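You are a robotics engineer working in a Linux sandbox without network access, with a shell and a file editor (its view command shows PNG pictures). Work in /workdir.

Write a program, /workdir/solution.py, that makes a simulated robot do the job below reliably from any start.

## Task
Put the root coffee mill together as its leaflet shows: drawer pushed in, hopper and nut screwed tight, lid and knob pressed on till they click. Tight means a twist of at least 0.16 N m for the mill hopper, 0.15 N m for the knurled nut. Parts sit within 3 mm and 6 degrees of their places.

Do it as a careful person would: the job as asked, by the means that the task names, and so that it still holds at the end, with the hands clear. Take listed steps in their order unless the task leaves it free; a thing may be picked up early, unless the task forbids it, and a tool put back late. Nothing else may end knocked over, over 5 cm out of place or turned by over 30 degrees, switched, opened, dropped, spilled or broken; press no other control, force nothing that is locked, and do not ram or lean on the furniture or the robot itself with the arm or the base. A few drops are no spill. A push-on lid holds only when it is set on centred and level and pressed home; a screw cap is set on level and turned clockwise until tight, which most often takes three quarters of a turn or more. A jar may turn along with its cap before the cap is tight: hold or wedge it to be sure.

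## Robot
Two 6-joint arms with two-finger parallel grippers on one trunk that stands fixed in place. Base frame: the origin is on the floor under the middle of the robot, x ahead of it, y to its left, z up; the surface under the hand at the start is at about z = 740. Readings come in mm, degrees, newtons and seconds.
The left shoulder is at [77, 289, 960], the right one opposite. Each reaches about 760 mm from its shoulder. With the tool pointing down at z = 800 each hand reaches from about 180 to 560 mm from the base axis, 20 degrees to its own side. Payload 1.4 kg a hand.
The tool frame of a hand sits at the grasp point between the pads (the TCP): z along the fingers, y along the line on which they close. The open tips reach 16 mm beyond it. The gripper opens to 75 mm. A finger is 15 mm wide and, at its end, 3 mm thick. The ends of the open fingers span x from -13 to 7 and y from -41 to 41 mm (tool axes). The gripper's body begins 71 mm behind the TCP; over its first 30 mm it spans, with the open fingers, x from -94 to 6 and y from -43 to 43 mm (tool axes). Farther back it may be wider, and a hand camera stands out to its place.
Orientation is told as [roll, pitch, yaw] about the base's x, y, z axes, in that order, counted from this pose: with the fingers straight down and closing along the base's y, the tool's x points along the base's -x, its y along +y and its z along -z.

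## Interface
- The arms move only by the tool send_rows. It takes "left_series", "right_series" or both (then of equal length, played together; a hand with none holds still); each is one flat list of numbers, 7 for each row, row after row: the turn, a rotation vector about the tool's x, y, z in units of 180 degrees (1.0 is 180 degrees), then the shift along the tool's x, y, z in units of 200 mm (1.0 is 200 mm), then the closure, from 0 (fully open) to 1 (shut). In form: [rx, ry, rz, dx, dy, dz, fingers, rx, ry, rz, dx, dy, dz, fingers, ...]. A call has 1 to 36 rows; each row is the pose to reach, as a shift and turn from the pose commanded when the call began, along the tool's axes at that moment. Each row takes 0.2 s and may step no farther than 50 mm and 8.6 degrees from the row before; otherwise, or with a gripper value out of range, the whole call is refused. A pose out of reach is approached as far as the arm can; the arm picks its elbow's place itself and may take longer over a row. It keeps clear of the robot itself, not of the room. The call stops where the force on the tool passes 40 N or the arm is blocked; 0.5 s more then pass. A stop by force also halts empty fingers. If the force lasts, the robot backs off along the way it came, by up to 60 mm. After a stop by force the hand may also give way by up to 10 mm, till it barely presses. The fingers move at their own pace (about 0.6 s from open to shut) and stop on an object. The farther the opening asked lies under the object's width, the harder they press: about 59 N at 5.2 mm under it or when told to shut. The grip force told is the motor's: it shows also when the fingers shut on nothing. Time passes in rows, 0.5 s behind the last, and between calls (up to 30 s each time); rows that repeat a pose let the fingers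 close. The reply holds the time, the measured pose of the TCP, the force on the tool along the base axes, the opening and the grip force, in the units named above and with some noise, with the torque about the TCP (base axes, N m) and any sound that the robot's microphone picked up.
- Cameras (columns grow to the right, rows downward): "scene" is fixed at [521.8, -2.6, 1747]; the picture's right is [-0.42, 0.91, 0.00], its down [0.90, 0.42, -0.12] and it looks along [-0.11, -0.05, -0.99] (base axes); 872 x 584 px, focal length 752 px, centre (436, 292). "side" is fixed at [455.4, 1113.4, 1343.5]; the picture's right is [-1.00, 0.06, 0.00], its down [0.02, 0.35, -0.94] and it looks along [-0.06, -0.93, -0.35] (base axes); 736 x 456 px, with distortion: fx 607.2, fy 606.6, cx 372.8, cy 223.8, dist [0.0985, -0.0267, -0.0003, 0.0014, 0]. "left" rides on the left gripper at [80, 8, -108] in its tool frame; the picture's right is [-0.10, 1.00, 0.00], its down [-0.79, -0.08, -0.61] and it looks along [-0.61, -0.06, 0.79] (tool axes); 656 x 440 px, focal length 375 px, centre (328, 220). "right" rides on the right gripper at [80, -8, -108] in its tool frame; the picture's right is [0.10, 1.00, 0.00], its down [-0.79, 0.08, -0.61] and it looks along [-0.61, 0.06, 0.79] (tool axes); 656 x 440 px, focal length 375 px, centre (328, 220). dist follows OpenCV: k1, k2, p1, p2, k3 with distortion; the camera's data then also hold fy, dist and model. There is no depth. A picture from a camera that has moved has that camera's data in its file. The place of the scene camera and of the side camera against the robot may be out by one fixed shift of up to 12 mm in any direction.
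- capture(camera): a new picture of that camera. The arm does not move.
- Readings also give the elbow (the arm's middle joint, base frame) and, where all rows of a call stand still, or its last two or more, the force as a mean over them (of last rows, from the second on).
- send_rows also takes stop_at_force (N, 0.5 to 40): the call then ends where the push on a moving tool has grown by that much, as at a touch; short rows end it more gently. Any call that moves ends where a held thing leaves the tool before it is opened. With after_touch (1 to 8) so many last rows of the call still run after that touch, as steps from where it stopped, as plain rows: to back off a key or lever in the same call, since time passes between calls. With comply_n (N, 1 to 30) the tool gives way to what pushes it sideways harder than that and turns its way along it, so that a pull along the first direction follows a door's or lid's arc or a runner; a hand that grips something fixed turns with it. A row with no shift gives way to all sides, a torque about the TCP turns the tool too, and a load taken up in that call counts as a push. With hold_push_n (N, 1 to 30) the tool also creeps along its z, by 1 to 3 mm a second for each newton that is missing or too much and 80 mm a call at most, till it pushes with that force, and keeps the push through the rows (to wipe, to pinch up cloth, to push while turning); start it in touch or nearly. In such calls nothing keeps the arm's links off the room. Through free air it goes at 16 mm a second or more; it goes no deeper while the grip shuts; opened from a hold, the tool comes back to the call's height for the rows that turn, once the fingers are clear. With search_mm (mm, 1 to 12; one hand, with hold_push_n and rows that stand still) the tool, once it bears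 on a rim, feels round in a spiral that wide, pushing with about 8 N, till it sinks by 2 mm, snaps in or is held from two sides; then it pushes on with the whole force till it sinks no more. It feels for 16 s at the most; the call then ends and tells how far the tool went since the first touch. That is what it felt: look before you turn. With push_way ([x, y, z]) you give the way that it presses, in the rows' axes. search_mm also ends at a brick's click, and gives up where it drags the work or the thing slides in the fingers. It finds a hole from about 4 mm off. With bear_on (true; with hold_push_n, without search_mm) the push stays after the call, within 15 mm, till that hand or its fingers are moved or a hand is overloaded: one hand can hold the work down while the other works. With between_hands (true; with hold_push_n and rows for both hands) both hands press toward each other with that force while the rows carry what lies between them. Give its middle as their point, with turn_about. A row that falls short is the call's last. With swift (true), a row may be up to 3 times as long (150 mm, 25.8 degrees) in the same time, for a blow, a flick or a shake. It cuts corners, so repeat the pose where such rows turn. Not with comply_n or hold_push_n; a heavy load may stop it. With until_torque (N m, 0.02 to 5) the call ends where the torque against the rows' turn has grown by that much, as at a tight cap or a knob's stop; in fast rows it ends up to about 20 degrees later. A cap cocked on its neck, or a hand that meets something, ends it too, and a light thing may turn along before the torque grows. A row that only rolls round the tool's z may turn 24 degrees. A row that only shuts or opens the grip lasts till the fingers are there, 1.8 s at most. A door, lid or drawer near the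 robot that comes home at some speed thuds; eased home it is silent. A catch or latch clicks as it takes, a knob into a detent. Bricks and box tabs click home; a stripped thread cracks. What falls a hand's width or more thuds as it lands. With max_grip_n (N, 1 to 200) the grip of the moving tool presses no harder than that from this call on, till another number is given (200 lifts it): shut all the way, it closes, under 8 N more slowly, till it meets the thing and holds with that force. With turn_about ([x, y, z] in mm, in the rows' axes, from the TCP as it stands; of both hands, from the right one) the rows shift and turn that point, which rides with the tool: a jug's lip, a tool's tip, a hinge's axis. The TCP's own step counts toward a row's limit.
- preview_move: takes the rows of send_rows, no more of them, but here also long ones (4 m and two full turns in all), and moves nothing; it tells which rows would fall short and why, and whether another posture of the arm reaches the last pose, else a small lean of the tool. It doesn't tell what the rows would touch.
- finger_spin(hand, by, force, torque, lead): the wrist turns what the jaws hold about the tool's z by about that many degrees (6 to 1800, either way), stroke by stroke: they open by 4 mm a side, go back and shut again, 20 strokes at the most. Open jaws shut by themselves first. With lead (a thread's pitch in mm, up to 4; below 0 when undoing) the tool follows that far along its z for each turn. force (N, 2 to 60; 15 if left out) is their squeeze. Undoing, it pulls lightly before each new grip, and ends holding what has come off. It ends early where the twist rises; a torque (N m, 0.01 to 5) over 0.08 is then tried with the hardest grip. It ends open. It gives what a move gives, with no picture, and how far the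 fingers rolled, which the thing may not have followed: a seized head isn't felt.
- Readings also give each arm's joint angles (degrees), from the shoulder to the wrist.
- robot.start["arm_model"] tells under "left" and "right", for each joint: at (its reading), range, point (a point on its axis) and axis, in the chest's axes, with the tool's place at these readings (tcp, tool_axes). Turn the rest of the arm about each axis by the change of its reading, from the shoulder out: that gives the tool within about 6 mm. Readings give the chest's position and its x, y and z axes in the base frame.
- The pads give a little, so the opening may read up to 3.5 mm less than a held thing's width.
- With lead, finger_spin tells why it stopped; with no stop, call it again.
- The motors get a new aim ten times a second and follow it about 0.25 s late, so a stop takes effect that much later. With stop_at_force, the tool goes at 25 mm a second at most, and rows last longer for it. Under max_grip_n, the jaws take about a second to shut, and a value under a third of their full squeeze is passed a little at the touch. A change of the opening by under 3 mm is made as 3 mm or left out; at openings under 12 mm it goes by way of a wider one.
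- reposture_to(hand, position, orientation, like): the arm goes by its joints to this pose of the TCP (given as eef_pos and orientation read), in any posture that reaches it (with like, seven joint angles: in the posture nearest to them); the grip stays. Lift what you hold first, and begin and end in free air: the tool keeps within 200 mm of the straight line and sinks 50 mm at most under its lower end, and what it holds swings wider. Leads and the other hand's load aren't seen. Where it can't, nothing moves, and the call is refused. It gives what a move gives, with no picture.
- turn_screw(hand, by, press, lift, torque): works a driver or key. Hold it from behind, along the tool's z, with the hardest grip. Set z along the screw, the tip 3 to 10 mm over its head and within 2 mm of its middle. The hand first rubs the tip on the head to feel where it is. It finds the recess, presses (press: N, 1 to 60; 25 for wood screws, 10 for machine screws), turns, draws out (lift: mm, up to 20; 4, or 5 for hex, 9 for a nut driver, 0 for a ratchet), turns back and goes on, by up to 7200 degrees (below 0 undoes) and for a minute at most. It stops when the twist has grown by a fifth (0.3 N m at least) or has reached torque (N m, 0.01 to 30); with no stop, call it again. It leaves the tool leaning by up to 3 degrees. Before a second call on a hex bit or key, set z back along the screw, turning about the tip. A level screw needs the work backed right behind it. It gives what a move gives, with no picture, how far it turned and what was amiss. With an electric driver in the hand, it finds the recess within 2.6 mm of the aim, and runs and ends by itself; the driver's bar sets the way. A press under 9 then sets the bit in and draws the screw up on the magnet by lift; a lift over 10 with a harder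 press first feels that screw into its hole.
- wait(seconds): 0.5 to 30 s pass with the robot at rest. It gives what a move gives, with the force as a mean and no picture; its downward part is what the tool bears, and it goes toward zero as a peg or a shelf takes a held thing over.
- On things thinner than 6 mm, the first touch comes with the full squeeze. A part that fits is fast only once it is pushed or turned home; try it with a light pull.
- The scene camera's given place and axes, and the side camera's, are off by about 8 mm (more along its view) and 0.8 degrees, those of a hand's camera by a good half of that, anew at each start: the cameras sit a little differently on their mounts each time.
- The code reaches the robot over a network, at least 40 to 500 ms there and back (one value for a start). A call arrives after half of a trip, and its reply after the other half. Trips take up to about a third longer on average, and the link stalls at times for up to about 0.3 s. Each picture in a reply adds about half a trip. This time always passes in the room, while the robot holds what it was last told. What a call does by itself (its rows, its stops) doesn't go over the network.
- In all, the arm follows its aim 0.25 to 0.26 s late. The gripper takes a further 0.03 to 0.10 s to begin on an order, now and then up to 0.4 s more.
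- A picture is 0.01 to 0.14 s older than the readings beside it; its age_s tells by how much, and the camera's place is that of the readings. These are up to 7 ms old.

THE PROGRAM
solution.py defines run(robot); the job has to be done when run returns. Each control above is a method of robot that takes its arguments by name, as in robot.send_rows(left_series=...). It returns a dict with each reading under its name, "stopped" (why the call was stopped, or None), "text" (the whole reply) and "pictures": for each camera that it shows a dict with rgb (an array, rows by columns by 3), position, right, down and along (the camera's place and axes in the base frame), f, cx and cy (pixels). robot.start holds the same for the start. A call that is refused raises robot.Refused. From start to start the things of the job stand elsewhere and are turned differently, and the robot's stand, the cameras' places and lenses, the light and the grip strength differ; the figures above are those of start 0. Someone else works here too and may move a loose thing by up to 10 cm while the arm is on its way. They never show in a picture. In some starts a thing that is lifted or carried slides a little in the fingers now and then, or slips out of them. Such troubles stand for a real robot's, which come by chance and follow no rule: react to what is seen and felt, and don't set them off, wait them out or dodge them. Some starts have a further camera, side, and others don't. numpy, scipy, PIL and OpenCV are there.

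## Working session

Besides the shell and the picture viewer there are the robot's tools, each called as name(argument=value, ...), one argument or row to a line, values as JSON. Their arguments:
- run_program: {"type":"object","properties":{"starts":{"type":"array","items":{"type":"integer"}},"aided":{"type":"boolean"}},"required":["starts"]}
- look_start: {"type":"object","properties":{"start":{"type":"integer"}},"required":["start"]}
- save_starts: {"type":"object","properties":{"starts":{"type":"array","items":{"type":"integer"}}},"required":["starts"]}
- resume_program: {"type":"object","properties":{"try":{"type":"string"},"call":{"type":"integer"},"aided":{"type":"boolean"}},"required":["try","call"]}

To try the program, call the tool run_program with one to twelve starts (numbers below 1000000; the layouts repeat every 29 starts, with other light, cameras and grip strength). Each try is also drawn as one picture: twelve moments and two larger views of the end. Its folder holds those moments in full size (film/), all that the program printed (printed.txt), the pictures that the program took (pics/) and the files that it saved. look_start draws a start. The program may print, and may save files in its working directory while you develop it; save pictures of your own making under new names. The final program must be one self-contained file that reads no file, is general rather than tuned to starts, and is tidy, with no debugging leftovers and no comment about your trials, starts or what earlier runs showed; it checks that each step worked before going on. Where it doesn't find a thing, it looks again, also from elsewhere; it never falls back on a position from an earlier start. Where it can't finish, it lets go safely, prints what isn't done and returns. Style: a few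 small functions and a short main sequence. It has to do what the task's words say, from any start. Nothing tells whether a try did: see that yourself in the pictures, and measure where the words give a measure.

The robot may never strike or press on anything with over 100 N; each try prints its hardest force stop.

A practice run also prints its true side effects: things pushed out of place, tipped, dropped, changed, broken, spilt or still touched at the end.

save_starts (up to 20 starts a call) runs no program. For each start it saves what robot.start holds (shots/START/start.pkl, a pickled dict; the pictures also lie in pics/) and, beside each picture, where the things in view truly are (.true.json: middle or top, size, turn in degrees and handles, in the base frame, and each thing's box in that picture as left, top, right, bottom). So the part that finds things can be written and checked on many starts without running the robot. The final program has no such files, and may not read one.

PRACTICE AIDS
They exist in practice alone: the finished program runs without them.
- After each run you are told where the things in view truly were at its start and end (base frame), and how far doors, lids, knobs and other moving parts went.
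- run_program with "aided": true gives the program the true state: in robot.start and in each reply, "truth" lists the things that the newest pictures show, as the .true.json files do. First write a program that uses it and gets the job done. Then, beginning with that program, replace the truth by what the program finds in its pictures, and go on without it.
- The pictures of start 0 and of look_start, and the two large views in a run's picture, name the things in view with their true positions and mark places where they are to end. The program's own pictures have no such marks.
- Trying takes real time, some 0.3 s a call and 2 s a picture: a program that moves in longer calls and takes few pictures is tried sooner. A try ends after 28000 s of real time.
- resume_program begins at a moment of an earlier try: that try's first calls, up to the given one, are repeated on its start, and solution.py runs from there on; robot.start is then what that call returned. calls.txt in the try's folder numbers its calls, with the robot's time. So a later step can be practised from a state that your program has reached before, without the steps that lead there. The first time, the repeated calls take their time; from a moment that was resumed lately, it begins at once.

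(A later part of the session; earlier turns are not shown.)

```bash
cd /workdir; cat src/3_vision.py src/4_arm.py
```

```text
# ---------------------------------------------------------------- pictures

# log red/blue, log green/blue and log brightness against the table's paint, and their spread
COLOURS = {'table': ((0, 0, -0.1), (0.07, 0.05, 0.4)), 'dark': ((0.1, 0.03, -1.2), (0.25, 0.15, 0.4)),
           'iron': ((0.24, 0.08, -0.4), (0.08, 0.05, 0.35)), 'steel': ((0.26, 0.1, 0.5), (0.13, 0.07, 0.35)),
           'wood': ((0.64, 0.29, -0.2), (0.16, 0.09, 0.5)), 'red': ((0.95, 0.1, -0.5), (0.3, 0.09, 0.6)),
           'gold': ((1.15, 0.76, -0.1), (0.35, 0.22, 0.6))}


class View:
    """A picture with its camera's pose; blind marks the pixels that the hand itself covers."""

    def __init__(self, picture, pose=None):
        self.rgb = np.asarray(picture['rgb'], np.float32)
        self.focal, self.centre = picture['f'], np.array([picture['cx'], picture['cy']]) - 0.5
        self.pose = pose
        if pose is None:
            self.pose = shift(*picture['position'])
            self.pose[:3, :3] = np.array([picture['right'], picture['down'], picture['along']]).T
        self.blind = np.zeros(self.rgb.shape[:2], np.uint8)
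        self._slopes, self._colours = {}, None

    def pixels(self, points):
        local = apply(inv(self.pose), points)
        return local[..., :2] / np.maximum(local[..., 2:], 10) * self.focal + self.centre

    def on_level(self, pixels, z):
        rays = np.c_[(pixels - self.centre) / self.focal, np.ones(len(pixels))] @ self.pose[:3, :3].T
        return self.pose[:3, 3] + rays * (z - self.pose[2, 3]) / rays[:, 2:]

    def sample(self, image, pixels, outside=0):
        maps = pixels.astype(np.float32).reshape(len(pixels), -1, 2)
        return cv2.remap(image, maps, None, cv2.INTER_LINEAR, borderValue=outside)

    def sees(self, points):
        return self.sample(self.blind, self.pixels(points), outside=1)[:, 0] == 0

    def contrast(self, pixels, normals, blur=0.7):
        """Slope of the colours across an edge: all of it, and its excess over the slope along the edge."""
        if blur not in self._slopes:
            smooth = cv2.GaussianBlur(np.sqrt(self.rgb + 8), (0, 0), blur)
            self._slopes[blur] = [cv2.Scharr(smooth, -1, i, 1 - i) * blur / 22 for i in (1, 0)]
        gx, gy = (self.sample(slope, pixels) for slope in self._slopes[blur])
        nx, ny = normals.T.astype(np.float32)[:, :, None, None]
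        across, along = norm(gx * nx + gy * ny, axis=2), norm(gx * ny - gy * nx, axis=2)
        return across, np.maximum(across - along, 0)

    def colours(self):
        """For each colour, how likely each pixel shows it."""
        if self._colours is None:
            log = np.log(cv2.GaussianBlur(self.rgb, (0, 0), 0.8) + 6)
            tone = np.dstack([log[..., 0] - log[..., 2], log[..., 1] - log[..., 2], log.mean(2)])
            lit = tone[tone[..., 2] > np.percentile(tone[..., 2], 20)][::7]
            paint = np.percentile(lit, 6, axis=0)
            for _ in range(4):
                paint = np.median(lit[abs(lit[:, 0] - paint[0]) < 0.07], axis=0)
            odds = {name: np.exp(-0.5 * (((tone - paint - mean) / spread) ** 2).sum(2)).astype(np.float32)
                    for name, (mean, spread) in COLOURS.items()}
            total = sum(odds.values()) + 0.005
            self._colours = {name: odd / total for name, odd in odds.items()}
        return self._colours


class HandView(View):
    """A picture of a hand camera. What lies between the pads is hidden only by the fronts of the fingers."""

    def __init__(self, picture, mount, gap):
        super().__init__(picture, mount)
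        self.mount, self.gap, self.fronts = mount, gap, self.blind.copy()
        for points in [*fingers(gap), RAIL]:
            fill(self.blind, self.pixels(points), 1)
            fill(self.fronts, self.pixels(points[points[:, 0] > 0]), 1)
        self.blind, self.fronts = (cv2.dilate(mask, np.ones((size, size), np.uint8))
                                   for mask, size in ((self.blind, 7), (self.fronts, 5)))

    def sees(self, points):
        between = abs(apply(self.mount @ inv(self.pose), points)[:, 1]) < self.gap / 2
        return super().sees(points) | between & (self.sample(self.fronts, self.pixels(points), outside=1)[:, 0] == 0)


def fill(image, pixels, value):
    hull = cv2.convexHull(np.round(np.clip(pixels, -2000, 3000) * 16).astype(np.int32))
    cv2.fillConvexPoly(image, hull, value, shift=4)


def paint(view, shape, pose, image, corner=(0, 0)):
    """Draws a shape into an image as numbers of colours, counted from 1."""
    names = list(COLOURS)
    for solid in shape:
        fill(image, view.pixels(apply(pose, solid.corners())) - corner, 1 + names.index(solid.colour))
        if 'h' in getattr(solid, 'rims', '') and solid.colour != 'red':
            hole = circle(solid.hole * 0.85, solid.z[1])[:, :3]
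            fill(image, view.pixels(apply(pose, hole)) - corner, 1 + names.index('dark'))


def likeness(view, shape, pose, slack):
    """How well the colours of a shape on the table match near this pose: (score, better pose)."""
    scale = view.focal / norm(pose[:3, 3] - view.pose[:3, 3])
    pixels = view.pixels(apply(pose, corners_of(shape)))
    rim, slack = int(7 * scale) + 1, int(slack * scale) + 1
    low, high = np.floor(pixels.min(0)).astype(int) - rim, np.ceil(pixels.max(0)).astype(int) + rim
    if (high - low).max() > 700:
        return 0.0, pose
    drawn = np.zeros((high - low)[::-1], np.uint8)
    paint(view, shape, pose, drawn, low)
    around = cv2.distanceTransform((drawn == 0).astype(np.uint8), cv2.DIST_L2, 3)
    window = np.dstack(np.meshgrid(*(np.arange(a - slack, b + slack) for a, b in zip(low, high))))
    known = 1 - view.sample(view.blind, window, outside=1).astype(np.float32)
    colours = view.colours()

    def share(image, region):
        image = known * view.sample(image, window) + 0.4 * (1 - known)
        return cv2.matchTemplate(image, region.astype(np.float32), cv2.TM_CCORR) / region.sum()

    regions = {name: drawn == 1 + i for i, name in enumerate(COLOURS) if (drawn == 1 + i).any()}
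    weights = {name: np.sqrt(region.sum()) for name, region in regions.items()}
    images = {**colours, 'dark': colours['dark'] + 0.6 * (colours['table'] + colours['iron']),
              'iron': colours['iron'] + 0.5 * colours['dark']}
    inside = sum(weights[name] * share(images[name], region) for name, region in regions.items())
    main = max(weights, key=weights.get)
    outside = share(colours['table'] + 0.5 * (1 - colours['table'] - colours[main]), (around > 1) & (around < rim))
    _, score, _, best = cv2.minMaxLoc(inside / sum(weights.values()) * outside)
    middle = apply(pose, [(0, 0, shape[-1].z[1] / 2)])
    moved = view.on_level(view.pixels(middle) + best - slack, middle[0, 2]) - middle
    return score, shift(*moved[0]) @ pose


def search(view, shape, near, radius, period, claimed=0):
    """Poses of a shape on the table by its colours, best first. period: its symmetry in yaw, 0 if round."""
    corners = corners_of(shape)
    size, middle = np.sort(np.ptp(corners[:, :2], axis=0)), (corners.min(0) + corners.max(0)) / 2
    steps = np.arange(-radius, radius + 1, 2.0)
    grid = np.dstack([*np.meshgrid(near[0] + steps, near[1] + steps), np.full((len(steps),) * 2, TABLE + middle[2])])
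    colours, pixels = view.colours(), view.pixels(grid)
    wanted = view.sample(colours[shape[0].colour] * ((view.blind | claimed) == 0), pixels)
    table = view.sample(colours['table'], pixels)
    response = cv2.GaussianBlur(wanted, (0, 0), size[0] / 7) * cv2.GaussianBlur(table, (0, 0), size[1] / 3)
    peaks = (response == cv2.dilate(response, np.ones((11, 11)))) & (response > 0.02)
    found = []
    for x, y, _ in grid[peaks][np.argsort(-response[peaks])[:14]]:
        starts = [upright(x, y, yaw=yaw) @ shift(-middle[0]) for yaw in range(0, period or 1, 15)]
        found.append(max((likeness(view, shape, pose, size[1] / 3 + 4) for pose in starts), key=lambda f: f[0]))
    found = sorted(found, key=lambda f: -f[0])[:4]
    for step in (7, 3):
        turns = [spin('z', yaw) for yaw in ((-step, 0, step) if period else (0,))]
        found = [max((likeness(view, shape, pose @ turn, 6) for turn in turns), key=lambda f: f[0])
                 for _, pose in found]
    return sorted(found, key=lambda f: -f[0])


@dataclass
class Fit:
    pose: np.ndarray
    certainty: np.ndarray    # information matrix of a small move in the thing's own axes
    support: float           # share of its visible edge points that the picture confirms
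    count: int               # number of visible edge points


def edges_in_view(view, shape, pose, others):
    eye = view.pose[:3, 3]
    edges = shape if isinstance(shape, np.ndarray) else outline(shape, apply(inv(pose), [eye])[0])
    points = apply(pose, edges[:, :3])
    solids = [] if isinstance(shape, np.ndarray) else [(shape, pose)]
    return edges[view.sees(points) & ~hidden(points, eye, solids + list(others))]


def project_edges(view, edges, pose):
    """Pixels and normals of edge points, and how the pixels follow a small move of the thing."""
    pixels = view.pixels(apply(pose, edges[:, :3]))
    along = view.pixels(apply(pose, edges[:, :3] + 0.1 * edges[:, 3:])) - pixels
    normals = along[:, ::-1] * (1, -1) / (norm(along, axis=1, keepdims=True) + 1e-9)
    moved = [view.pixels(apply(pose @ from_vector(0.01 * step), edges[:, :3])) for step in np.eye(6)]
    return pixels, normals, np.stack([(m - pixels) / 0.01 for m in moved], -1)


def nearest_edges(view, pixels, normals, width):
    """Distance to the likeliest edge along each normal, and its weight."""
    offsets = np.arange(-width - 1, width + 1.1, 0.5)
    slope, strength = view.contrast(pixels[:, None] + normals[:, None] * offsets[:, None], normals)
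    peak = (slope[:, 1:-1] >= slope[:, :-2]) & (slope[:, 1:-1] > slope[:, 2:])
    strength = strength[:, 1:-1] * peak
    best = (strength / (strength + 0.25) * np.exp(-0.5 * (offsets[1:-1] / (0.6 * width)) ** 2)).argmax(1)
    rows = np.arange(len(best))
    left, top, right = (slope[rows, best + i] for i in range(3))
    distance = offsets[best + 1] + 0.25 * np.clip((right - left) / np.maximum(2 * top - left - right, 1e-6), -1, 1)
    strength = strength[rows, best] ** 2
    return distance, strength / (strength + 0.015) / (1 + (distance / max(0.6, width / 4)) ** 2) ** 1.5


def confirmed(view, shape, pose, others):
    """How much more of a shape's outline lies on edges of the picture than by chance."""
    edges = edges_in_view(view, shape, pose, others)
    if len(edges) < 12:
        return 0.0
    pixels, normals, _ = project_edges(view, edges, pose)
    return (nearest_edges(view, pixels, normals, 4)[1] - 0.15).sum()


def rough_fit(view, edges, pose, doubt):
    """Random search within the doubt for the move that lays most edge points on edges."""
    random = np.random.default_rng(0)
    pixels, normals, follow = project_edges(view, edges[::len(edges) // 160 + 1], pose)
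    mean, cover = np.zeros(6), doubt
    for blur in (3, 3, 1.5, 1.5, 1.5, 0.7):
        moves = np.vstack([mean, random.multivariate_normal(mean, cover, 1200)])
        strength = view.contrast(pixels[:, None] + np.einsum('nik,mk->nmi', follow, moves), normals, blur)[1]
        score = (strength / (strength + 0.2)).mean(0) - 0.003 * (moves @ inv(doubt) * moves).sum(1)
        best = moves[np.argsort(-score)[:30]]
        mean, cover = best[:5].mean(0), np.cov(best.T) + 0.1 * cover
    return pose @ from_vector(best[0])


def spread(*sigmas):
    return np.diag(np.square(sigmas, dtype=float))


def fit(view, shape, guess, doubt, others=()):
    """Lays a shape's edges on the picture; doubt is the covariance of the guess in its own axes."""
    best = Fit(guess, np.zeros((6, 6)), 0.0, 0)
    prior = inv(doubt)
    edges = edges_in_view(view, shape, guess, others)
    for pose in (guess, rough_fit(view, edges, guess, doubt)) if len(edges) > 12 else ():
        for step, width in enumerate((5, 4, 4, 3, 3, 2, 2, 2, 2)):
            if step % 3 == 0:
                edges = edges_in_view(view, shape, pose, others)
            if len(edges) <= 12:
                break
            pixels, normals, follow = project_edges(view, edges, pose)
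            distance, weight = nearest_edges(view, pixels, normals, width)
            rows = np.einsum('ni,nik->nk', normals, follow)
            certainty = rows.T @ (rows * weight[:, None])
            pull = rows.T @ (weight * distance) + prior @ to_vector(inv(pose) @ guess)
            pose = pose @ from_vector(np.linalg.solve(certainty + prior, pull))
        else:
            best = max(best, Fit(pose, certainty, weight.mean(), len(edges)), key=lambda f: f.support)
    return best


# ---------------------------------------------------------------- the arms

ROW_LIMIT = np.array([45.0, 8.0])
STIFFNESS = np.array([80, 80, 80, 10, 10, 10.0])    # N m per radian
# How far the arm may be from its readings: six joint offsets and the shift of its base.
ERROR_SPREAD = np.array([2, 2, 2, 2, 2, 2, 15, 15, 3.0])


def jacobian(function, x):
    """How a pose follows the entries of x, in base axes."""
    return difference(function(x + 1e-3 * np.eye(len(x))), function(x)).T / 1e-3


def step_sizes(poses):
    """Length and turn of each step of a path."""
    steps = to_vector(inv(poses[:-1]) @ poses[1:])
    return np.c_[norm(steps[:, :3], axis=1), norm(steps[:, 3:], axis=1)]


def resample(path, marks, places):
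    return np.stack([np.interp(places, marks, joint) for joint in path.T], -1)


class Arm:
    """An arm with its readings, the estimate of its errors, and moves that make up for its friction."""

    def __init__(self, robot, side):
        self.robot, self.side = robot, side
        self.errors, self.doubt = np.zeros(len(ERROR_SPREAD)), np.diag(ERROR_SPREAD ** 2)
        self.closure, self.mount = 0.0, MOUNT[side]
        self.read(robot.start)
        self.seen_at = self.command = self.q
        self.droop, self.droop_doubt, self.cut_short = np.zeros(6), 0.1, None

    def read(self, reply):
        side = self.side
        sign = 1 if side == 'right' else -1
        q = np.delete(reply[side + '_joint angles'], 2) * (sign, 1, 1, 1, -sign, sign) + (0, 0, 0, 0, 90 * sign, 0)
        follow = jacobian(lambda angles: forward(side, angles), q)[:3]
        missing = reply[side + '_eef_pos'] - forward(side, q)[:3, 3]
        self.q = q + follow.T @ np.linalg.solve(follow @ follow.T + np.eye(3), missing)
        self.gap, self.twist, self.reply = reply[side + '_finger_gap'], reply[side + '_ft_torque'][2], reply

    def pose_at(self, q, errors=None):
        """True TCP pose at these joint readings."""
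        errors = self.errors if errors is None else errors
        return shift(*errors[..., 6:9].T) @ forward(self.side, q + errors[..., :6])

    def joints_for(self, poses):
        return inverse(self.side, shift(*-self.errors[6:9]) @ poses) - self.errors[:6]

    @property
    def pose(self):
        return self.pose_at(self.q)

    def play(self, aims, **options):
        """Commands joint angles, one row each unless they lie too far apart. Tells why if the call is cut short."""
        aims = np.vstack([self.command, aims])
        marks = np.r_[0, np.cumsum(np.ceil((step_sizes(forward(self.side, aims)) / ROW_LIMIT).max(1) + 1e-6))]
        poses = forward(self.side, resample(aims, marks, np.arange(marks[-1] + 1)))
        self.command = aims[-1]
        for first in range(0, len(poses) - 1, 36):
            moves = to_vector(inv(poses[first]) @ poses[first + 1:first + 37])
            rows = np.c_[moves[:, 3:] / 180, moves[:, :3] / 200, np.full(len(moves), self.closure)]
            self.read(self.robot.send_rows(**{self.side + '_series': rows.ravel().tolist()}, **options))
            if self.reply['stopped'] or 'out of reach' in self.reply['text']:
                self.command, self.cut_short = self.q + self.droop, self.reply['stopped'] or 'out of reach'
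                return self.cut_short
        return None

    def tremor(self, rows):
        """A fading to and fro of the command, about as wide as the joints' friction, which keeps them from sticking."""
        reach = norm(self.pose[:2, 3] - SHOULDER[self.side][:2])
        fading = np.interp(np.arange(rows), (rows - 13, rows - 2, rows - 1), (1.3, 0.9, 0))
        signs = (-1.0) ** (np.arange(rows)[::-1] + 1 >> 1)
        return np.outer(fading * signs, (0.35, 0.5 + 0.0021 * reach, -0.95, 0.85, 0.75, 0.55))

    def follow(self, path, speed=30.0, free=True):
        """Follows joint angles at so many mm a row. A move that ends free shows how far the arm droops."""
        if self.cut_short and not self.play(self.command + self.tremor(10)):
            self.command, self.cut_short = self.q + self.droop, None
        start = self.command - self.droop
        path = np.vstack([start, path])
        path = resample(path, np.arange(len(path)), np.linspace(0, len(path) - 1, 4 * len(path) - 3))
        marks = np.r_[0, np.cumsum((step_sizes(forward(self.side, path)) / (speed, speed / 4.5)).max(1) + 1e-6)]
        count = int(marks[-1]) + 2
        pace = np.r_[np.minimum(np.minimum(np.arange(count), np.arange(count)[::-1]) + 1, 3), np.zeros(12)]
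        aims = resample(path, marks, marks[-1] * np.cumsum(pace) / pace.sum()) + self.droop
        rows = len(aims) if speed < 15 else 13
        aims[-rows:] += self.tremor(rows)
        if self.play(aims):
            raise Trouble(f'the {self.side} arm did not arrive: {self.cut_short}')
        self.droop_doubt += 0.06 ** 2 + (0.02 * abs(path[-1] - start).max()) ** 2
        if free:
            self.droop_doubt += max(np.mean((path[-1] - self.q) ** 2) - 0.3 ** 2, 0)
            share = self.droop_doubt / (self.droop_doubt + 0.13 ** 2)
            self.droop = self.droop + share * (path[-1] - self.q)
            self.droop_doubt *= 1 - share

    def move(self, goal, point=np.eye(4), speed=8.0, free=True):
        """Moves a frame on the tool straight to a goal."""
        start = self.pose @ point
        way = to_vector(inv(start) @ goal)
        poses = np.array([start @ from_vector(way * share) for share in np.linspace(0.2, 1, 5)])
        path = self.joints_for(poses @ inv(point))
        if room_to_limits(path[-1]) < -3:
            raise Trouble(f'a pose is out of reach of the {self.side} arm')
        self.follow(path, speed, free)

    def raised(self, pose, heights, elbow=38):
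        """Joint angles with a pose lifted by these heights, drawn in where the elbow would get too straight."""
        outward = pose[:2, 3] - SHOULDER[self.side][:2]
        pull = -np.outer(outward / norm(outward), np.arange(0, 300, 2))
        q = self.joints_for(shift(*pull, np.array(heights)[:, None]) @ pose)
        elbow = np.clip(self.joints_for(pose)[2] - 0.1, JOINT_LOW[2], elbow)
        return np.clip(q[np.arange(len(q)), (q[..., 2] >= elbow).argmax(1)], JOINT_LOW, JOINT_HIGH)

    def lift(self, height):
        self.follow(self.raised(self.pose, np.linspace(0, height, 6)[1:], JOINT_LOW[2]), speed=8)

    def is_at(self, goal, point, within):
        """Whether a frame on the tool is at a goal: sideways, in height and in angle."""
        error = difference(goal, self.pose @ point)
        return norm(error[:2]) < within[0] and abs(error[2]) < within[1] and norm(error[3:]) < within[2]

    def settle(self, goal, within, point=np.eye(4), tries=3):
        droop = self.droop
        for count in range(tries):
            if not self.is_at(goal, point, within):
                self.move(goal, point)
            if count and not self.is_at(goal, point, (5, 7, 5)):
                self.droop = droop
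                raise Trouble(f'the {self.side} hand is held up')

    def preload(self, force, point=np.eye(4)):
        """How far the command must lie beyond the joints for a frame on the tool to push with a force."""
        levers = jacobian(lambda q: self.pose_at(q) @ point, self.q)[:3] * np.degrees(1e-3)
        return np.degrees(force @ levers / STIFFNESS)

    def relax(self):
        """Takes the strain out of a hand that is in touch."""
        self.play(np.linspace(self.command, self.q + self.droop, 4)[1:])

    def set_gap(self, gap, **options):
        self.closure = float(np.clip(1 - gap / 75, 0, 1))
        self.play([self.command] * 2, **options)

    def look(self):
        """A picture of the hand camera, placed by the present estimate."""
        view = HandView(self.robot.capture(camera=self.side)['pictures'][self.side], self.mount, self.gap)
        view.pose = self.pose @ self.mount
        return view

    def calibrate_camera(self):
        """Finds how the camera sits on the hand from the outline of the fingers."""
        view = View(self.robot.capture(camera=self.side)['pictures'][self.side], MOUNT[self.side])
        edges = np.vstack([line(a, b) for finger in fingers(self.gap) for a, b in zip(finger[:5], finger[1:6])])
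        found = fit(view, edges, np.eye(4), spread(4.5, 3, 5.5, 0.25, 0.25, 0.25))
        self.mount = inv(found.pose) @ MOUNT[self.side]
        return found.support

    def appearance(self, pose):
        """How a thing at this pose seems to move with each of the arm's errors."""
        moved = self.pose @ inv(self.pose_at(self.q, self.errors + 1e-3 * np.eye(len(self.errors)))) @ pose
        return to_vector(inv(pose) @ moved).T / 1e-3

    def observe(self, view, shape, pose, freedom, others=(), guess=None, least=0.3):
        """Fits a thing that is at this pose but for its freedom, and corrects the errors, the view and that pose.

        Returns None if the picture does not confirm the thing.
        """
        travelled, self.seen_at = min(abs(self.q - self.seen_at).max(), 60), self.q
        self.doubt[:6, :6] += np.eye(6) * (0.07 ** 2 + (0.01 * travelled) ** 2)
        follow = self.appearance(pose)
        doubt = follow @ self.doubt @ follow.T + freedom
        found = fit(view, shape, pose if guess is None else guess, doubt, others)
        if found.support < least:
            return None
        in_tool, start, offset = inv(self.pose) @ found.pose, self.errors, np.zeros(6)
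        noise = inv(found.certainty / 3 + 1e-4 * np.eye(6))
        for _ in range(3):
            follow, now = self.appearance(pose), pose @ from_vector(offset)
            gain = inv(follow @ self.doubt @ follow.T + freedom + noise)
            miss = to_vector(inv(now) @ self.pose @ in_tool) + follow @ (self.errors - start) + offset
            self.errors, offset = start + self.doubt @ follow.T @ gain @ miss, freedom @ gain @ miss
        self.doubt -= self.doubt @ follow.T @ gain @ follow @ self.doubt
        view.pose = self.pose @ self.mount
        return pose @ from_vector(offset)
```

```bash
cd /workdir; cat src/5_bench.py src/6_plan.py
```

```text
# ---------------------------------------------------------------- what is where

PERIOD = {'drawer': 360, 'spindle': 90, 'crank': 360}
MILL_FROM_ABOVE = BODY[:1] + LUGS + BODY[1:]
SPINDLE_IN_BLOCK = BLOCK + [Round('steel', (30, 105), (5, 4))]
SURE = 0.45


def find_leaflet(view, mill):
    """The big bright sheet that leans back behind the mill."""
    light = cv2.GaussianBlur(np.log(view.rgb.mean(2) + 6), (0, 0), 1)
    bright = (light > np.median(light[view.colours()['table'] > 0.8]) + 0.35).astype(np.float32)
    bright = cv2.GaussianBlur(bright, (0, 0), 3) - 0.4
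    sheet = np.array([(0, y, z) for y in range(-200, 201, 25) for z in range(10, 320, 30)])
    border = np.array([(0, y, -14) for y in range(-200, 201, 10)]
                      + [(0, y, z) for y in (-224, 224) for z in range(10, 320, 15)])
    best = mill @ shift(-200)
    for step, count in ((20, 12), (5, 3)):
        offsets = step * np.arange(-count, count + 1)
        x, y, yaw = (grid.ravel() for grid in np.meshgrid(offsets, offsets, step * np.arange(-4, 5) / 4))
        poses = best @ shift(x, y) @ spin('z', yaw)
        inside, outside = (view.sample(bright, view.pixels(apply(poses @ LEAFLET_LEAN, points))).mean(1)
                           for points in (sheet, border))
        best = poses[np.argmax(inside - 0.5 * outside)]
    return best @ LEAFLET_LEAN


class Bench:
    """Poses of the mill, of its parts and of what stands around them."""

    def __init__(self, view):
        score, mill = search(view, MILL_FROM_ABOVE, (480, 0), 560, 180)[0]
        if score < 0.3:
            raise Trouble('the mill was not found')
        self.mill = mill if mill[:2, 0] @ mill[:2, 3] < 0 else mill @ spin('z', 180)
        self.leaflet = find_leaflet(view, self.mill)
        self.loose, self.fitted, self.block, self.guard, self.overview = {}, {}, None, None, view

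    def things(self, without=()):
        """(shape, pose) of everything that is known, by name."""
        things = {name: (SHAPES[name], pose) for name, pose in {**self.loose, **self.fitted}.items()}
        things.update(mill=(BODY + LUGS, self.mill), leaflet=(LEAFLET, self.leaflet), shelf=(SHELF, np.eye(4)))
        if self.block is not None:
            things['block'] = BLOCK, self.block
        if self.guard is not None:
            things['guard'] = SHUT_HAND, self.guard.pose
        return {name: thing for name, thing in things.items() if name not in without}

    def assembly(self, names):
        """The mill with these fitted parts as one shape."""
        return BODY + [Placed(SHAPES[name], inv(self.mill) @ self.fitted[name]) for name in names]

    def about_axis(self, angle):
        """A turn about the spindle."""
        return self.mill @ spin('z', angle) @ inv(self.mill)

    def distances(self, points, without=()):
        """How far points are from each thing, up to 30 mm."""
        flat, result = points.reshape(-1, 3), {}
        for name, (shape, pose) in self.things(without).items():
            corners = apply(pose, corners_of(shape))
            near = np.flatnonzero(flat[:, 2] < corners[:, 2].max() + 30)
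            near = near[((flat[near] > corners.min(0) - 30) & (flat[near] < corners.max(0) + 30)).all(1)]
            local, distance = apply(inv(pose), flat[near]), np.full(len(flat), 30.0)
            distance[near] = np.min([distance[near]] + [solid.distance(local) for solid in shape], 0)
            result[name] = distance.reshape(points.shape[:-1])
        return result

    def room(self, poses, hand, without=()):
        """Spare room between the hand at these TCP poses and each thing."""
        points, needed = hand
        points = apply(poses, points)
        distances = {**self.distances(points, without), 'table': np.where(needed > 1, points[..., 2] - TABLE, 30)}
        return {name: (distance - needed).min(-1) for name, distance in distances.items()}

    def bare_spots(self):
        """Places on the table around the mill, each with the radius that is bare there."""
        steps = np.arange(-400, 401, 4.0)
        grid = np.dstack([*np.meshgrid(self.mill[0, 3] + steps, self.mill[1, 3] + steps), np.full((201, 201), TABLE)])
        table = self.overview.sample(self.overview.colours()['table'], self.overview.pixels(grid))
        bare = cv2.morphologyEx((table > 0.4).astype(np.uint8), cv2.MORPH_CLOSE, np.ones((3, 3)))
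        radius = 4 * cv2.distanceTransform(np.pad(bare, 1), cv2.DIST_L2, 3)[1:-1, 1:-1]
        return grid[::6, ::6].reshape(-1, 3), radius[::6, ::6].ravel()

    def survey(self, view, names):
        """Looks for these loose parts; the likeliest finds claim their pixels first."""
        claimed = np.zeros_like(view.blind)
        for name, (shape, pose) in self.things([*names, 'shelf', 'leaflet']).items():
            if name != 'block' or 'spindle' not in names:
                paint(view, shape, pose, claimed)
        shapes = {name: SPINDLE_IN_BLOCK if name == 'spindle' else SHAPES[name] for name in names}
        finds = [(score, name, pose) for name, shape in shapes.items()
                 for score, pose in search(view, shape, self.mill[:2, 3], 440, PERIOD.get(name, 0), claimed)]
        found = {}
        for score, name, pose in sorted(finds, key=lambda find: -find[0]):
            drawn = np.zeros_like(claimed)
            paint(view, shapes[name], pose, drawn)
            if score > SURE and name not in found and (claimed[drawn > 0] > 0).mean() < 0.4:
                found[name] = score
                claimed |= drawn
                self.put(name, pose)
        return found

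    def put(self, name, pose):
        self.loose[name] = pose
        if name == 'spindle':
            self.block, self.loose[name] = pose, pose @ shift(z=2)


# ---------------------------------------------------------------- choosing grips and ways

HEADINGS = tuple(range(0, 360, 15))
# Leans of the hand as (pitch about its closing line, tilt of that line).
LEANS = np.array([(pitch, 0) for pitch in np.arange(-30, 61, 7.5)])
TIGHT_LEANS = np.array([(pitch, tilt) for pitch in np.arange(-35, 63, 2.5) for tilt in (-12, 0, 12)])


@dataclass(frozen=True)
class Hold:
    """Where the finger tips take a part: height over its base, width there, place along its x, usable headings."""
    tip: float
    width: float
    x: float = 0.0
    headings: tuple = HEADINGS
    fits: bool = True    # whether the part can be fitted with this hold, or only moved

    @property
    def opening(self):
        return min(self.width + 14, 75)

    def tool(self, lean, heading):
        """TCP pose in the part's frame, the fingers leaning toward the heading."""
        pitch, tilt = np.moveaxis(lean, -1, 0)
        tip = self.tip + self.opening / 2 * abs(np.sin(np.radians(tilt)))
        corner = np.where(pitch < -10, -8.5, 6), 0, np.where(pitch < -10, 13.5, 16)
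        ahead = np.where(pitch < -10, -3, 5 - pitch / 9)
        return (shift(self.x, 0, tip) @ spin('z', heading) @ spin('x', tilt) @ shift(-ahead) @ spin('y', -pitch)
                @ DOWN @ inv(shift(*corner)))


HOLDS = {'drawer': [Hold(10, 58, 28.7, (0, 180)), Hold(25.5, 6, 28.7, (90, 270)), Hold(18, 4, -47, (90, 270), False),
                    Hold(16, 50, -33, (0, 180), False)],
         'spindle': [Hold(55, 12)], 'burr': [Hold(7, 38)], 'hopper': [Hold(22, 58), Hold(35, 58, fits=False)],
         'lid': [Hold(10.5, 26)], 'spacer': [Hold(1.5, 22)], 'nut': [Hold(3.5, 25)], 'knob': [Hold(11, 24)],
         'crank': [Hold(1, 20, 0, (0, 180)), Hold(9.5, 6, 65.5, (90, 270), False)]}
# Where each part is let go in the mill's frame, and from how far it comes in.
SEATS = {'drawer': (shift(48, 0, 13), (60, 0, 0)), 'spindle': (shift(z=64.2), (0, 0, 34)),
         'burr': (shift(z=82), (0, 0, 95)), 'hopper': (shift(z=80), (0, 0, 97)), 'lid': (shift(z=125), (0, 0, 53)),
         'spacer': (shift(z=142.7), (0, 0, 35)), 'crank': (upright(0, 0, 153, 90), (0, 0, 25)),
         'nut': (shift(z=161), (0, 0, 18)), 'knob': (shift(0, PIN, 160), (0, 0, 28))}
CAPS, FIRST_STROKE = ('hopper', 'nut'), 45
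FINGERTIP = shift(-8, 0, 13)
IN_THE_WAY, DETOUR = 8.0, 2.5


@dataclass
class Carry:
    """One way to take a part and put it down; blockers are the loose parts that are in its way."""
    cost: float = np.inf
    name: str = ''
    arm: Arm = None
    hold: Hold = None
    lean: np.ndarray = None
    heading: float = 0.0
    goal: np.ndarray = None
    blockers: list = field(default_factory=list)

    @property
    def tool(self):
        return self.hold.tool(self.lean, self.heading)


@dataclass
class Stroke:
    """One way to turn a cap: the TCP pose in the cap's frame where a stroke begins, and its angle."""
    cost: float
    arm: Arm
    tool: np.ndarray
    angle: float


def cheapest(options):
    return min(options, key=lambda option: option.cost, default=Carry())


class Planner:
    """Rates grips and ways by the arms' reach and the room around the hand."""

    def __init__(self, bench, arms):
        self.bench, self.arms = bench, arms

    def rate_poses(self, tools, gap, way, without):
        """Cost of TCP poses and of a straight way from them, and their blockers, for each arm."""
        poses = np.array([shift(*share * np.array(way)) @ tools for share in (0, 0.5, 1)])
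        costs, blockers = [], []
        for arm in self.arms:
            q = arm.joints_for(poses)
            reach = room_to_limits(q).min(0)
            cost = (q[0, ..., 4] / 70) ** 2 + (q[0, ..., 5] / 110) ** 2 + 4 * np.maximum(1 - reach / 24, 0) ** 2
            cost[reach < 3] = np.inf
            blockers.append({})
            for thing, found in self.bench.room(poses[:, reach >= 3], hand_points(gap, arm.mount), without).items():
                room = np.full(cost.shape, 30.0)
                room[reach >= 3] = found.min(0)
                cramped = 2 * np.maximum(1 - room / 8, 0) ** 2
                if thing in self.bench.loose and thing != 'spindle':
                    blockers[-1][thing] = room < 0
                    cost += np.where(room < 0, IN_THE_WAY, cramped)
                else:
                    cost += np.where(room < -3, np.inf, cramped * (thing not in self.bench.fitted or room < 0))
            costs.append(cost)
        return np.array(costs), blockers

    def rate(self, name, hold, leans, pose, way):
        """Ratings for holding a part at a pose, by arm, lean and heading."""
        tools = pose @ hold.tool(leans[:, None], np.array(hold.headings))
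        costs, blockers = self.rate_poses(tools, hold.opening, way, [name])
        return costs + (abs(leans) @ (1 / 30, 1 / 5) + (leans[:, 0] < 0))[:, None], blockers

    def rate_on_table(self, name, hold, leans, pose):
        return self.rate(name, hold, leans, pose, (0, 0, 22 if name == 'spindle' else 3))

    def seat(self, name):
        return self.bench.mill @ SEATS[name][0]

    def rate_at_seat(self, name):
        """Ratings at the seat for the holds that can fit the part; a steep hand sees the seat best."""
        goal, way = self.seat(name), self.bench.mill[:3, :3] @ SEATS[name][1]
        ratings = {hold: self.rate(name, hold, LEANS, goal, way) for hold in HOLDS[name] if hold.fits}
        turns = range(FIRST_STROKE // 15 + 1 if name in CAPS else 1)
        return {hold: (np.mean([np.roll(cost, turn, -1) for turn in turns], 0) + abs(LEANS[:, :1]) / 30, blockers)
                for hold, (cost, blockers) in ratings.items()}

    def join(self, name, hold, leans, taking, putting, goal):
        """The cheapest carry; a part may arrive turned by any of its symmetries."""
        turn = np.subtract.outer(hold.headings, hold.headings)
        cost = taking[0][..., :, None] + putting[0][..., None, :] + np.where(turn % PERIOD.get(name, 15), np.inf, 0)
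        arm, lean, take, put = np.unravel_index(cost.argmin(), cost.shape)
        blockers = [thing for found, heading in ((taking[1][arm], take), (putting[1][arm], put))
                    for thing in found if found[thing][lean, heading]]
        return Carry(cost.min(), name, self.arms[arm], hold, leans[lean], hold.headings[take],
                     goal @ spin('z', -turn[take, put]), blockers)

    def direct(self, name, pose, seating):
        takings = {hold: self.rate_on_table(name, hold, LEANS, pose) for hold in seating}
        return cheapest(self.join(name, hold, LEANS, takings[hold], seating[hold], self.seat(name)) for hold in seating)

    def free_spots(self, name, keep_free):
        """Poses on bare table for a part, the handiest first."""
        bench, corners = self.bench, corners_of(SHAPES[name])
        middle = (corners[:, 0].min() + corners[:, 0].max()) / 2
        size = norm(corners[:, :2] - (middle, 0), axis=1).max()
        spots, bare = bench.bare_spots()
        room = np.min(list(bench.distances(spots[:, None] + circle(size, 5, count=8)[:, :3], [name]).values()), (0, 2))
        free = norm(spots[:, None, :2] - keep_free[:, :2], axis=2).min(1, initial=1e3)
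        spots = spots[(bare > size + 10) & (room > 18) & (free > size + 15)]
        reach = np.min([norm(spots[:, :2] - SHOULDER[arm.side][:2], axis=1) for arm in self.arms], 0)
        order = np.argsort(abs(reach - 380) + 0.5 * norm(spots - bench.loose[name][:3, 3], axis=1))
        yaws = np.arange(0, 360, 30) if name in PERIOD else np.zeros(1)
        return [upright(*spot, yaw=yaws) @ shift(-middle) for spot in spots[order[::len(order) // 50 + 1]]]

    def aside(self, name, seating, keep_free):
        """The best carry to a bare spot, counting the later way from there to the seat."""
        takings = []
        for hold in HOLDS[name]:
            cost = self.rate_on_table(name, hold, TIGHT_LEANS, self.bench.loose[name])[0].min((0, 2))
            leans = TIGHT_LEANS[[i for i in np.argsort(cost)[:12] if cost[i] < np.inf]]
            if len(leans):
                takings.append((hold, leans, self.rate_on_table(name, hold, leans, self.bench.loose[name])))
        best = Carry()
        for count, poses in enumerate(self.free_spots(name, keep_free) if takings else ()):
            for pose in poses:
                later = min(self.direct(name, pose, seating).cost, 30) + DETOUR
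                for hold, leans, taking in takings if later < best.cost else ():
                    carry = self.join(name, hold, leans, taking, self.rate_on_table(name, hold, leans, pose), pose)
                    carry.cost += later
                    best = cheapest([best, carry])
            if count > 10 and best.cost < count:
                break
        return best

    def next_carry(self, name):
        """What to move next so that a part gets to its seat: the part itself, or what is in its way."""
        bench, keep_free = self.bench, np.zeros((0, 3))
        seating = self.rate_at_seat(name)
        carry = self.direct(name, bench.loose[name], seating)
        if name == 'drawer':
            keep_free = apply(bench.mill, [(x, y, 12) for x in range(55, 170, 10) for y in range(-30, 31, 10)])
            carry.blockers += [thing for thing, room in bench.distances(keep_free, [name, 'spindle']).items()
                               if thing in bench.loose and room.min() < 8]
        if name != 'spindle' and carry.cost > min(cost.min() for cost, _ in seating.values()) + 4:
            carry = cheapest([carry, self.aside(name, seating, keep_free)])
        waiting = [name]
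        while carry.cost < np.inf and set(carry.blockers) - set(waiting):
            hand = hand_points(carry.hold.opening, carry.arm.mount)[0]
            points = np.vstack([apply(pose @ carry.tool, hand) for pose in (bench.loose[carry.name], carry.goal)])
            keep_free = np.vstack([keep_free, points[points[:, 2] < TABLE + 60]])
            waiting.append(min(set(carry.blockers) - set(waiting)))
            carry = self.aside(waiting[-1], self.rate_at_seat(waiting[-1]), keep_free)
        if carry.cost == np.inf:
            raise Trouble(f'there is no way to take the {waiting[-1]}')
        return carry

    def drawer_push(self):
        """The arm and the TCP pose with which open fingertips touch the shut drawer beside its knob."""
        mill = self.bench.mill
        tools = np.array([mill @ upright(50.5, 0, 30, 180 + turn) @ spin('y', -pitch) @ DOWN @ inv(FINGERTIP)
                          for pitch in (35, 45, 52, 60) for turn in (0, -15, 15)])
        cost = self.rate_poses(tools, 30, 40 * mill[:3, 0], ['drawer'])[0] + np.tile((0, 3, 3), 4)
        if cost.min() == np.inf:
            raise Trouble('there is no way to push the drawer')
        arm, tool = np.unravel_index(cost.argmin(), cost.shape)
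        return self.arms[arm], tools[tool]

    def rate_turning(self, name):
        """TCP poses in a cap's frame by lean and heading, and their cost for each arm."""
        hold, leans = HOLDS[name][0], LEANS[LEANS[:, 0] >= 0]
        return hold.tool(leans[:, None], np.array(HEADINGS)), self.rate(name, hold, leans, self.seat(name), (0, 0, 20))[0]

    def widest_stroke(self, tools, cost):
        steps = np.arange(2, 9)
        along = np.array([np.roll(cost, step, -1) for step in range(steps[-1] + 1)])
        total = np.array([(along[:step + 1].mean(0) + along[:step + 1].max(0)) / 2 + 30 / step for step in steps])
        step, arm, lean, heading = np.unravel_index(total.argmin(), total.shape)
        return Stroke(total.min(), self.arms[arm], tools[lean, heading], 15 * steps[step])

    def stroke(self, name):
        stroke = self.widest_stroke(*self.rate_turning(name))
        if stroke.cost == np.inf:
            raise Trouble(f'there is no way to turn the {name}')
        return stroke

    def crank_stop(self):
        """A stroke for the nut, and a pose in which the other hand's shut fingers stand in the crank's way."""
        bench, (tools, turning) = self.bench, self.rate_turning('nut')
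        place, turn, pitch = (grid.ravel() for grid in np.meshgrid(range(0, 360, 12), (-25, 0, 25), (60, 72, 84)))
        places = bench.fitted['crank'][None] @ spin('z', place)
        places[:, :3, :3] = spin('z', yaw_of(places))[:, :3, :3]
        stops = [places @ upright(60, aside, 13, 180 + turn) @ spin('y', -pitch) @ DOWN for aside in (10, -20)]
        costs = self.rate_poses(stops[0], 0, (0, 0, 30), ['crank'])[0] + abs(turn) / 15
        costs[:, abs(wrap(place + 9)) < 30] = np.inf
        points = apply(self.seat('nut') @ tools, hand_points(HOLDS['nut'][0].opening, self.arms[0].mount)[0])
        best = Stroke(np.inf, None, None, 0), None
        for other, stop in np.argwhere(costs < 6):
            local = np.vstack([apply(inv(poses[stop]), points.reshape(-1, 3)) for poses in stops])
            room = np.min([solid.distance(local) for solid in SHUT_HAND], 0).reshape(2, *points.shape[:3]).min((0, 3))
            cost = turning + costs[other, stop] + np.where(room < 12, np.inf, 4 * np.maximum(1 - room / 30, 0))
            cost[other] = np.inf
            best = min(best, (self.widest_stroke(tools, cost), stops[0][stop]), key=lambda option: option[0].cost)
        if best[1] is None:
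            raise Trouble('there is no way to hold the crank')
        return best

    def route(self, arm, goal, load, without=()):
        """Joint path up, across and down to a pose, as low as leaves room; load are the held part's points."""
        points, needed = hand_points(arm.gap, arm.mount)
        hand = np.vstack([points, load]), np.r_[needed, np.ones(len(load))]
        ends, best = (arm.pose, goal), (-np.inf, None)
        for level in max(end[2, 3] for end in ends) + np.arange(0, 281, 20):
            up, down = (arm.raised(end, np.linspace(0, level - end[2, 3], 6)) for end in ends)
            path = np.vstack([up[1:-1], np.linspace(up[-1], down[-1], 30), down[-2::-1]])
            poses = arm.pose_at(np.vstack([arm.q, path]))
            room = np.min([*self.bench.room(poses, hand, without).values(),
                           apply(poses, hand[0])[..., 2].min(1) - TABLE - 30], 0)
            gone = np.r_[0, np.cumsum(step_sizes(poses) @ (1, 2))]
            wanted = np.minimum(np.minimum(room[0] + 0.12 * gone, room[-1] + 0.12 * (gone[-1] - gone)), 18)
            best = max(best, ((room - wanted).min(), path), key=lambda option: option[0])
            if best[0] > -2:
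                break
        return best[1]

    def viewpoint(self, arm, target, distance, without=()):
        """The steepest pose from which the hand camera has a free view of a point."""
        heading = bearing(target - SHOULDER[arm.side])
        turn, pitch, far = (grid.ravel() for grid in np.meshgrid(range(-60, 61, 15), range(-20, 60, 5), (1, 1.3, 1.6)))
        poses = spin('z', heading + turn) @ spin('y', -pitch) @ DOWN
        aimed = apply(poses @ arm.mount, far[:, None, None] * distance * np.array([0, -0.2, 1]))[:, 0]
        poses = shift(*(target - aimed).T) @ poses
        room = np.min(list(self.bench.room(poses, hand_points(75, arm.mount)).values()), 0)
        q = arm.joints_for(poses)
        good = (room > 22) & (room_to_limits(q) > 5) & (poses[:, 2, 3] > TABLE + 70)
        cost = abs(pitch) / 30 + abs(turn) / 60 + 2 * far + np.maximum(50 - q[:, 2], 0) / 15
        around = target + circle(15, 0, count=8)[:, :3]
        covered = [hidden(around, eye, self.bench.things(without).values()).mean()
                   for eye in (poses[good] @ arm.mount)[:, :3, 3]]
        if not covered:
            raise Trouble(f'the {arm.side} hand cannot look there')
        return poses[good][np.argmin(cost[good] + 8 * np.array(covered))]
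```

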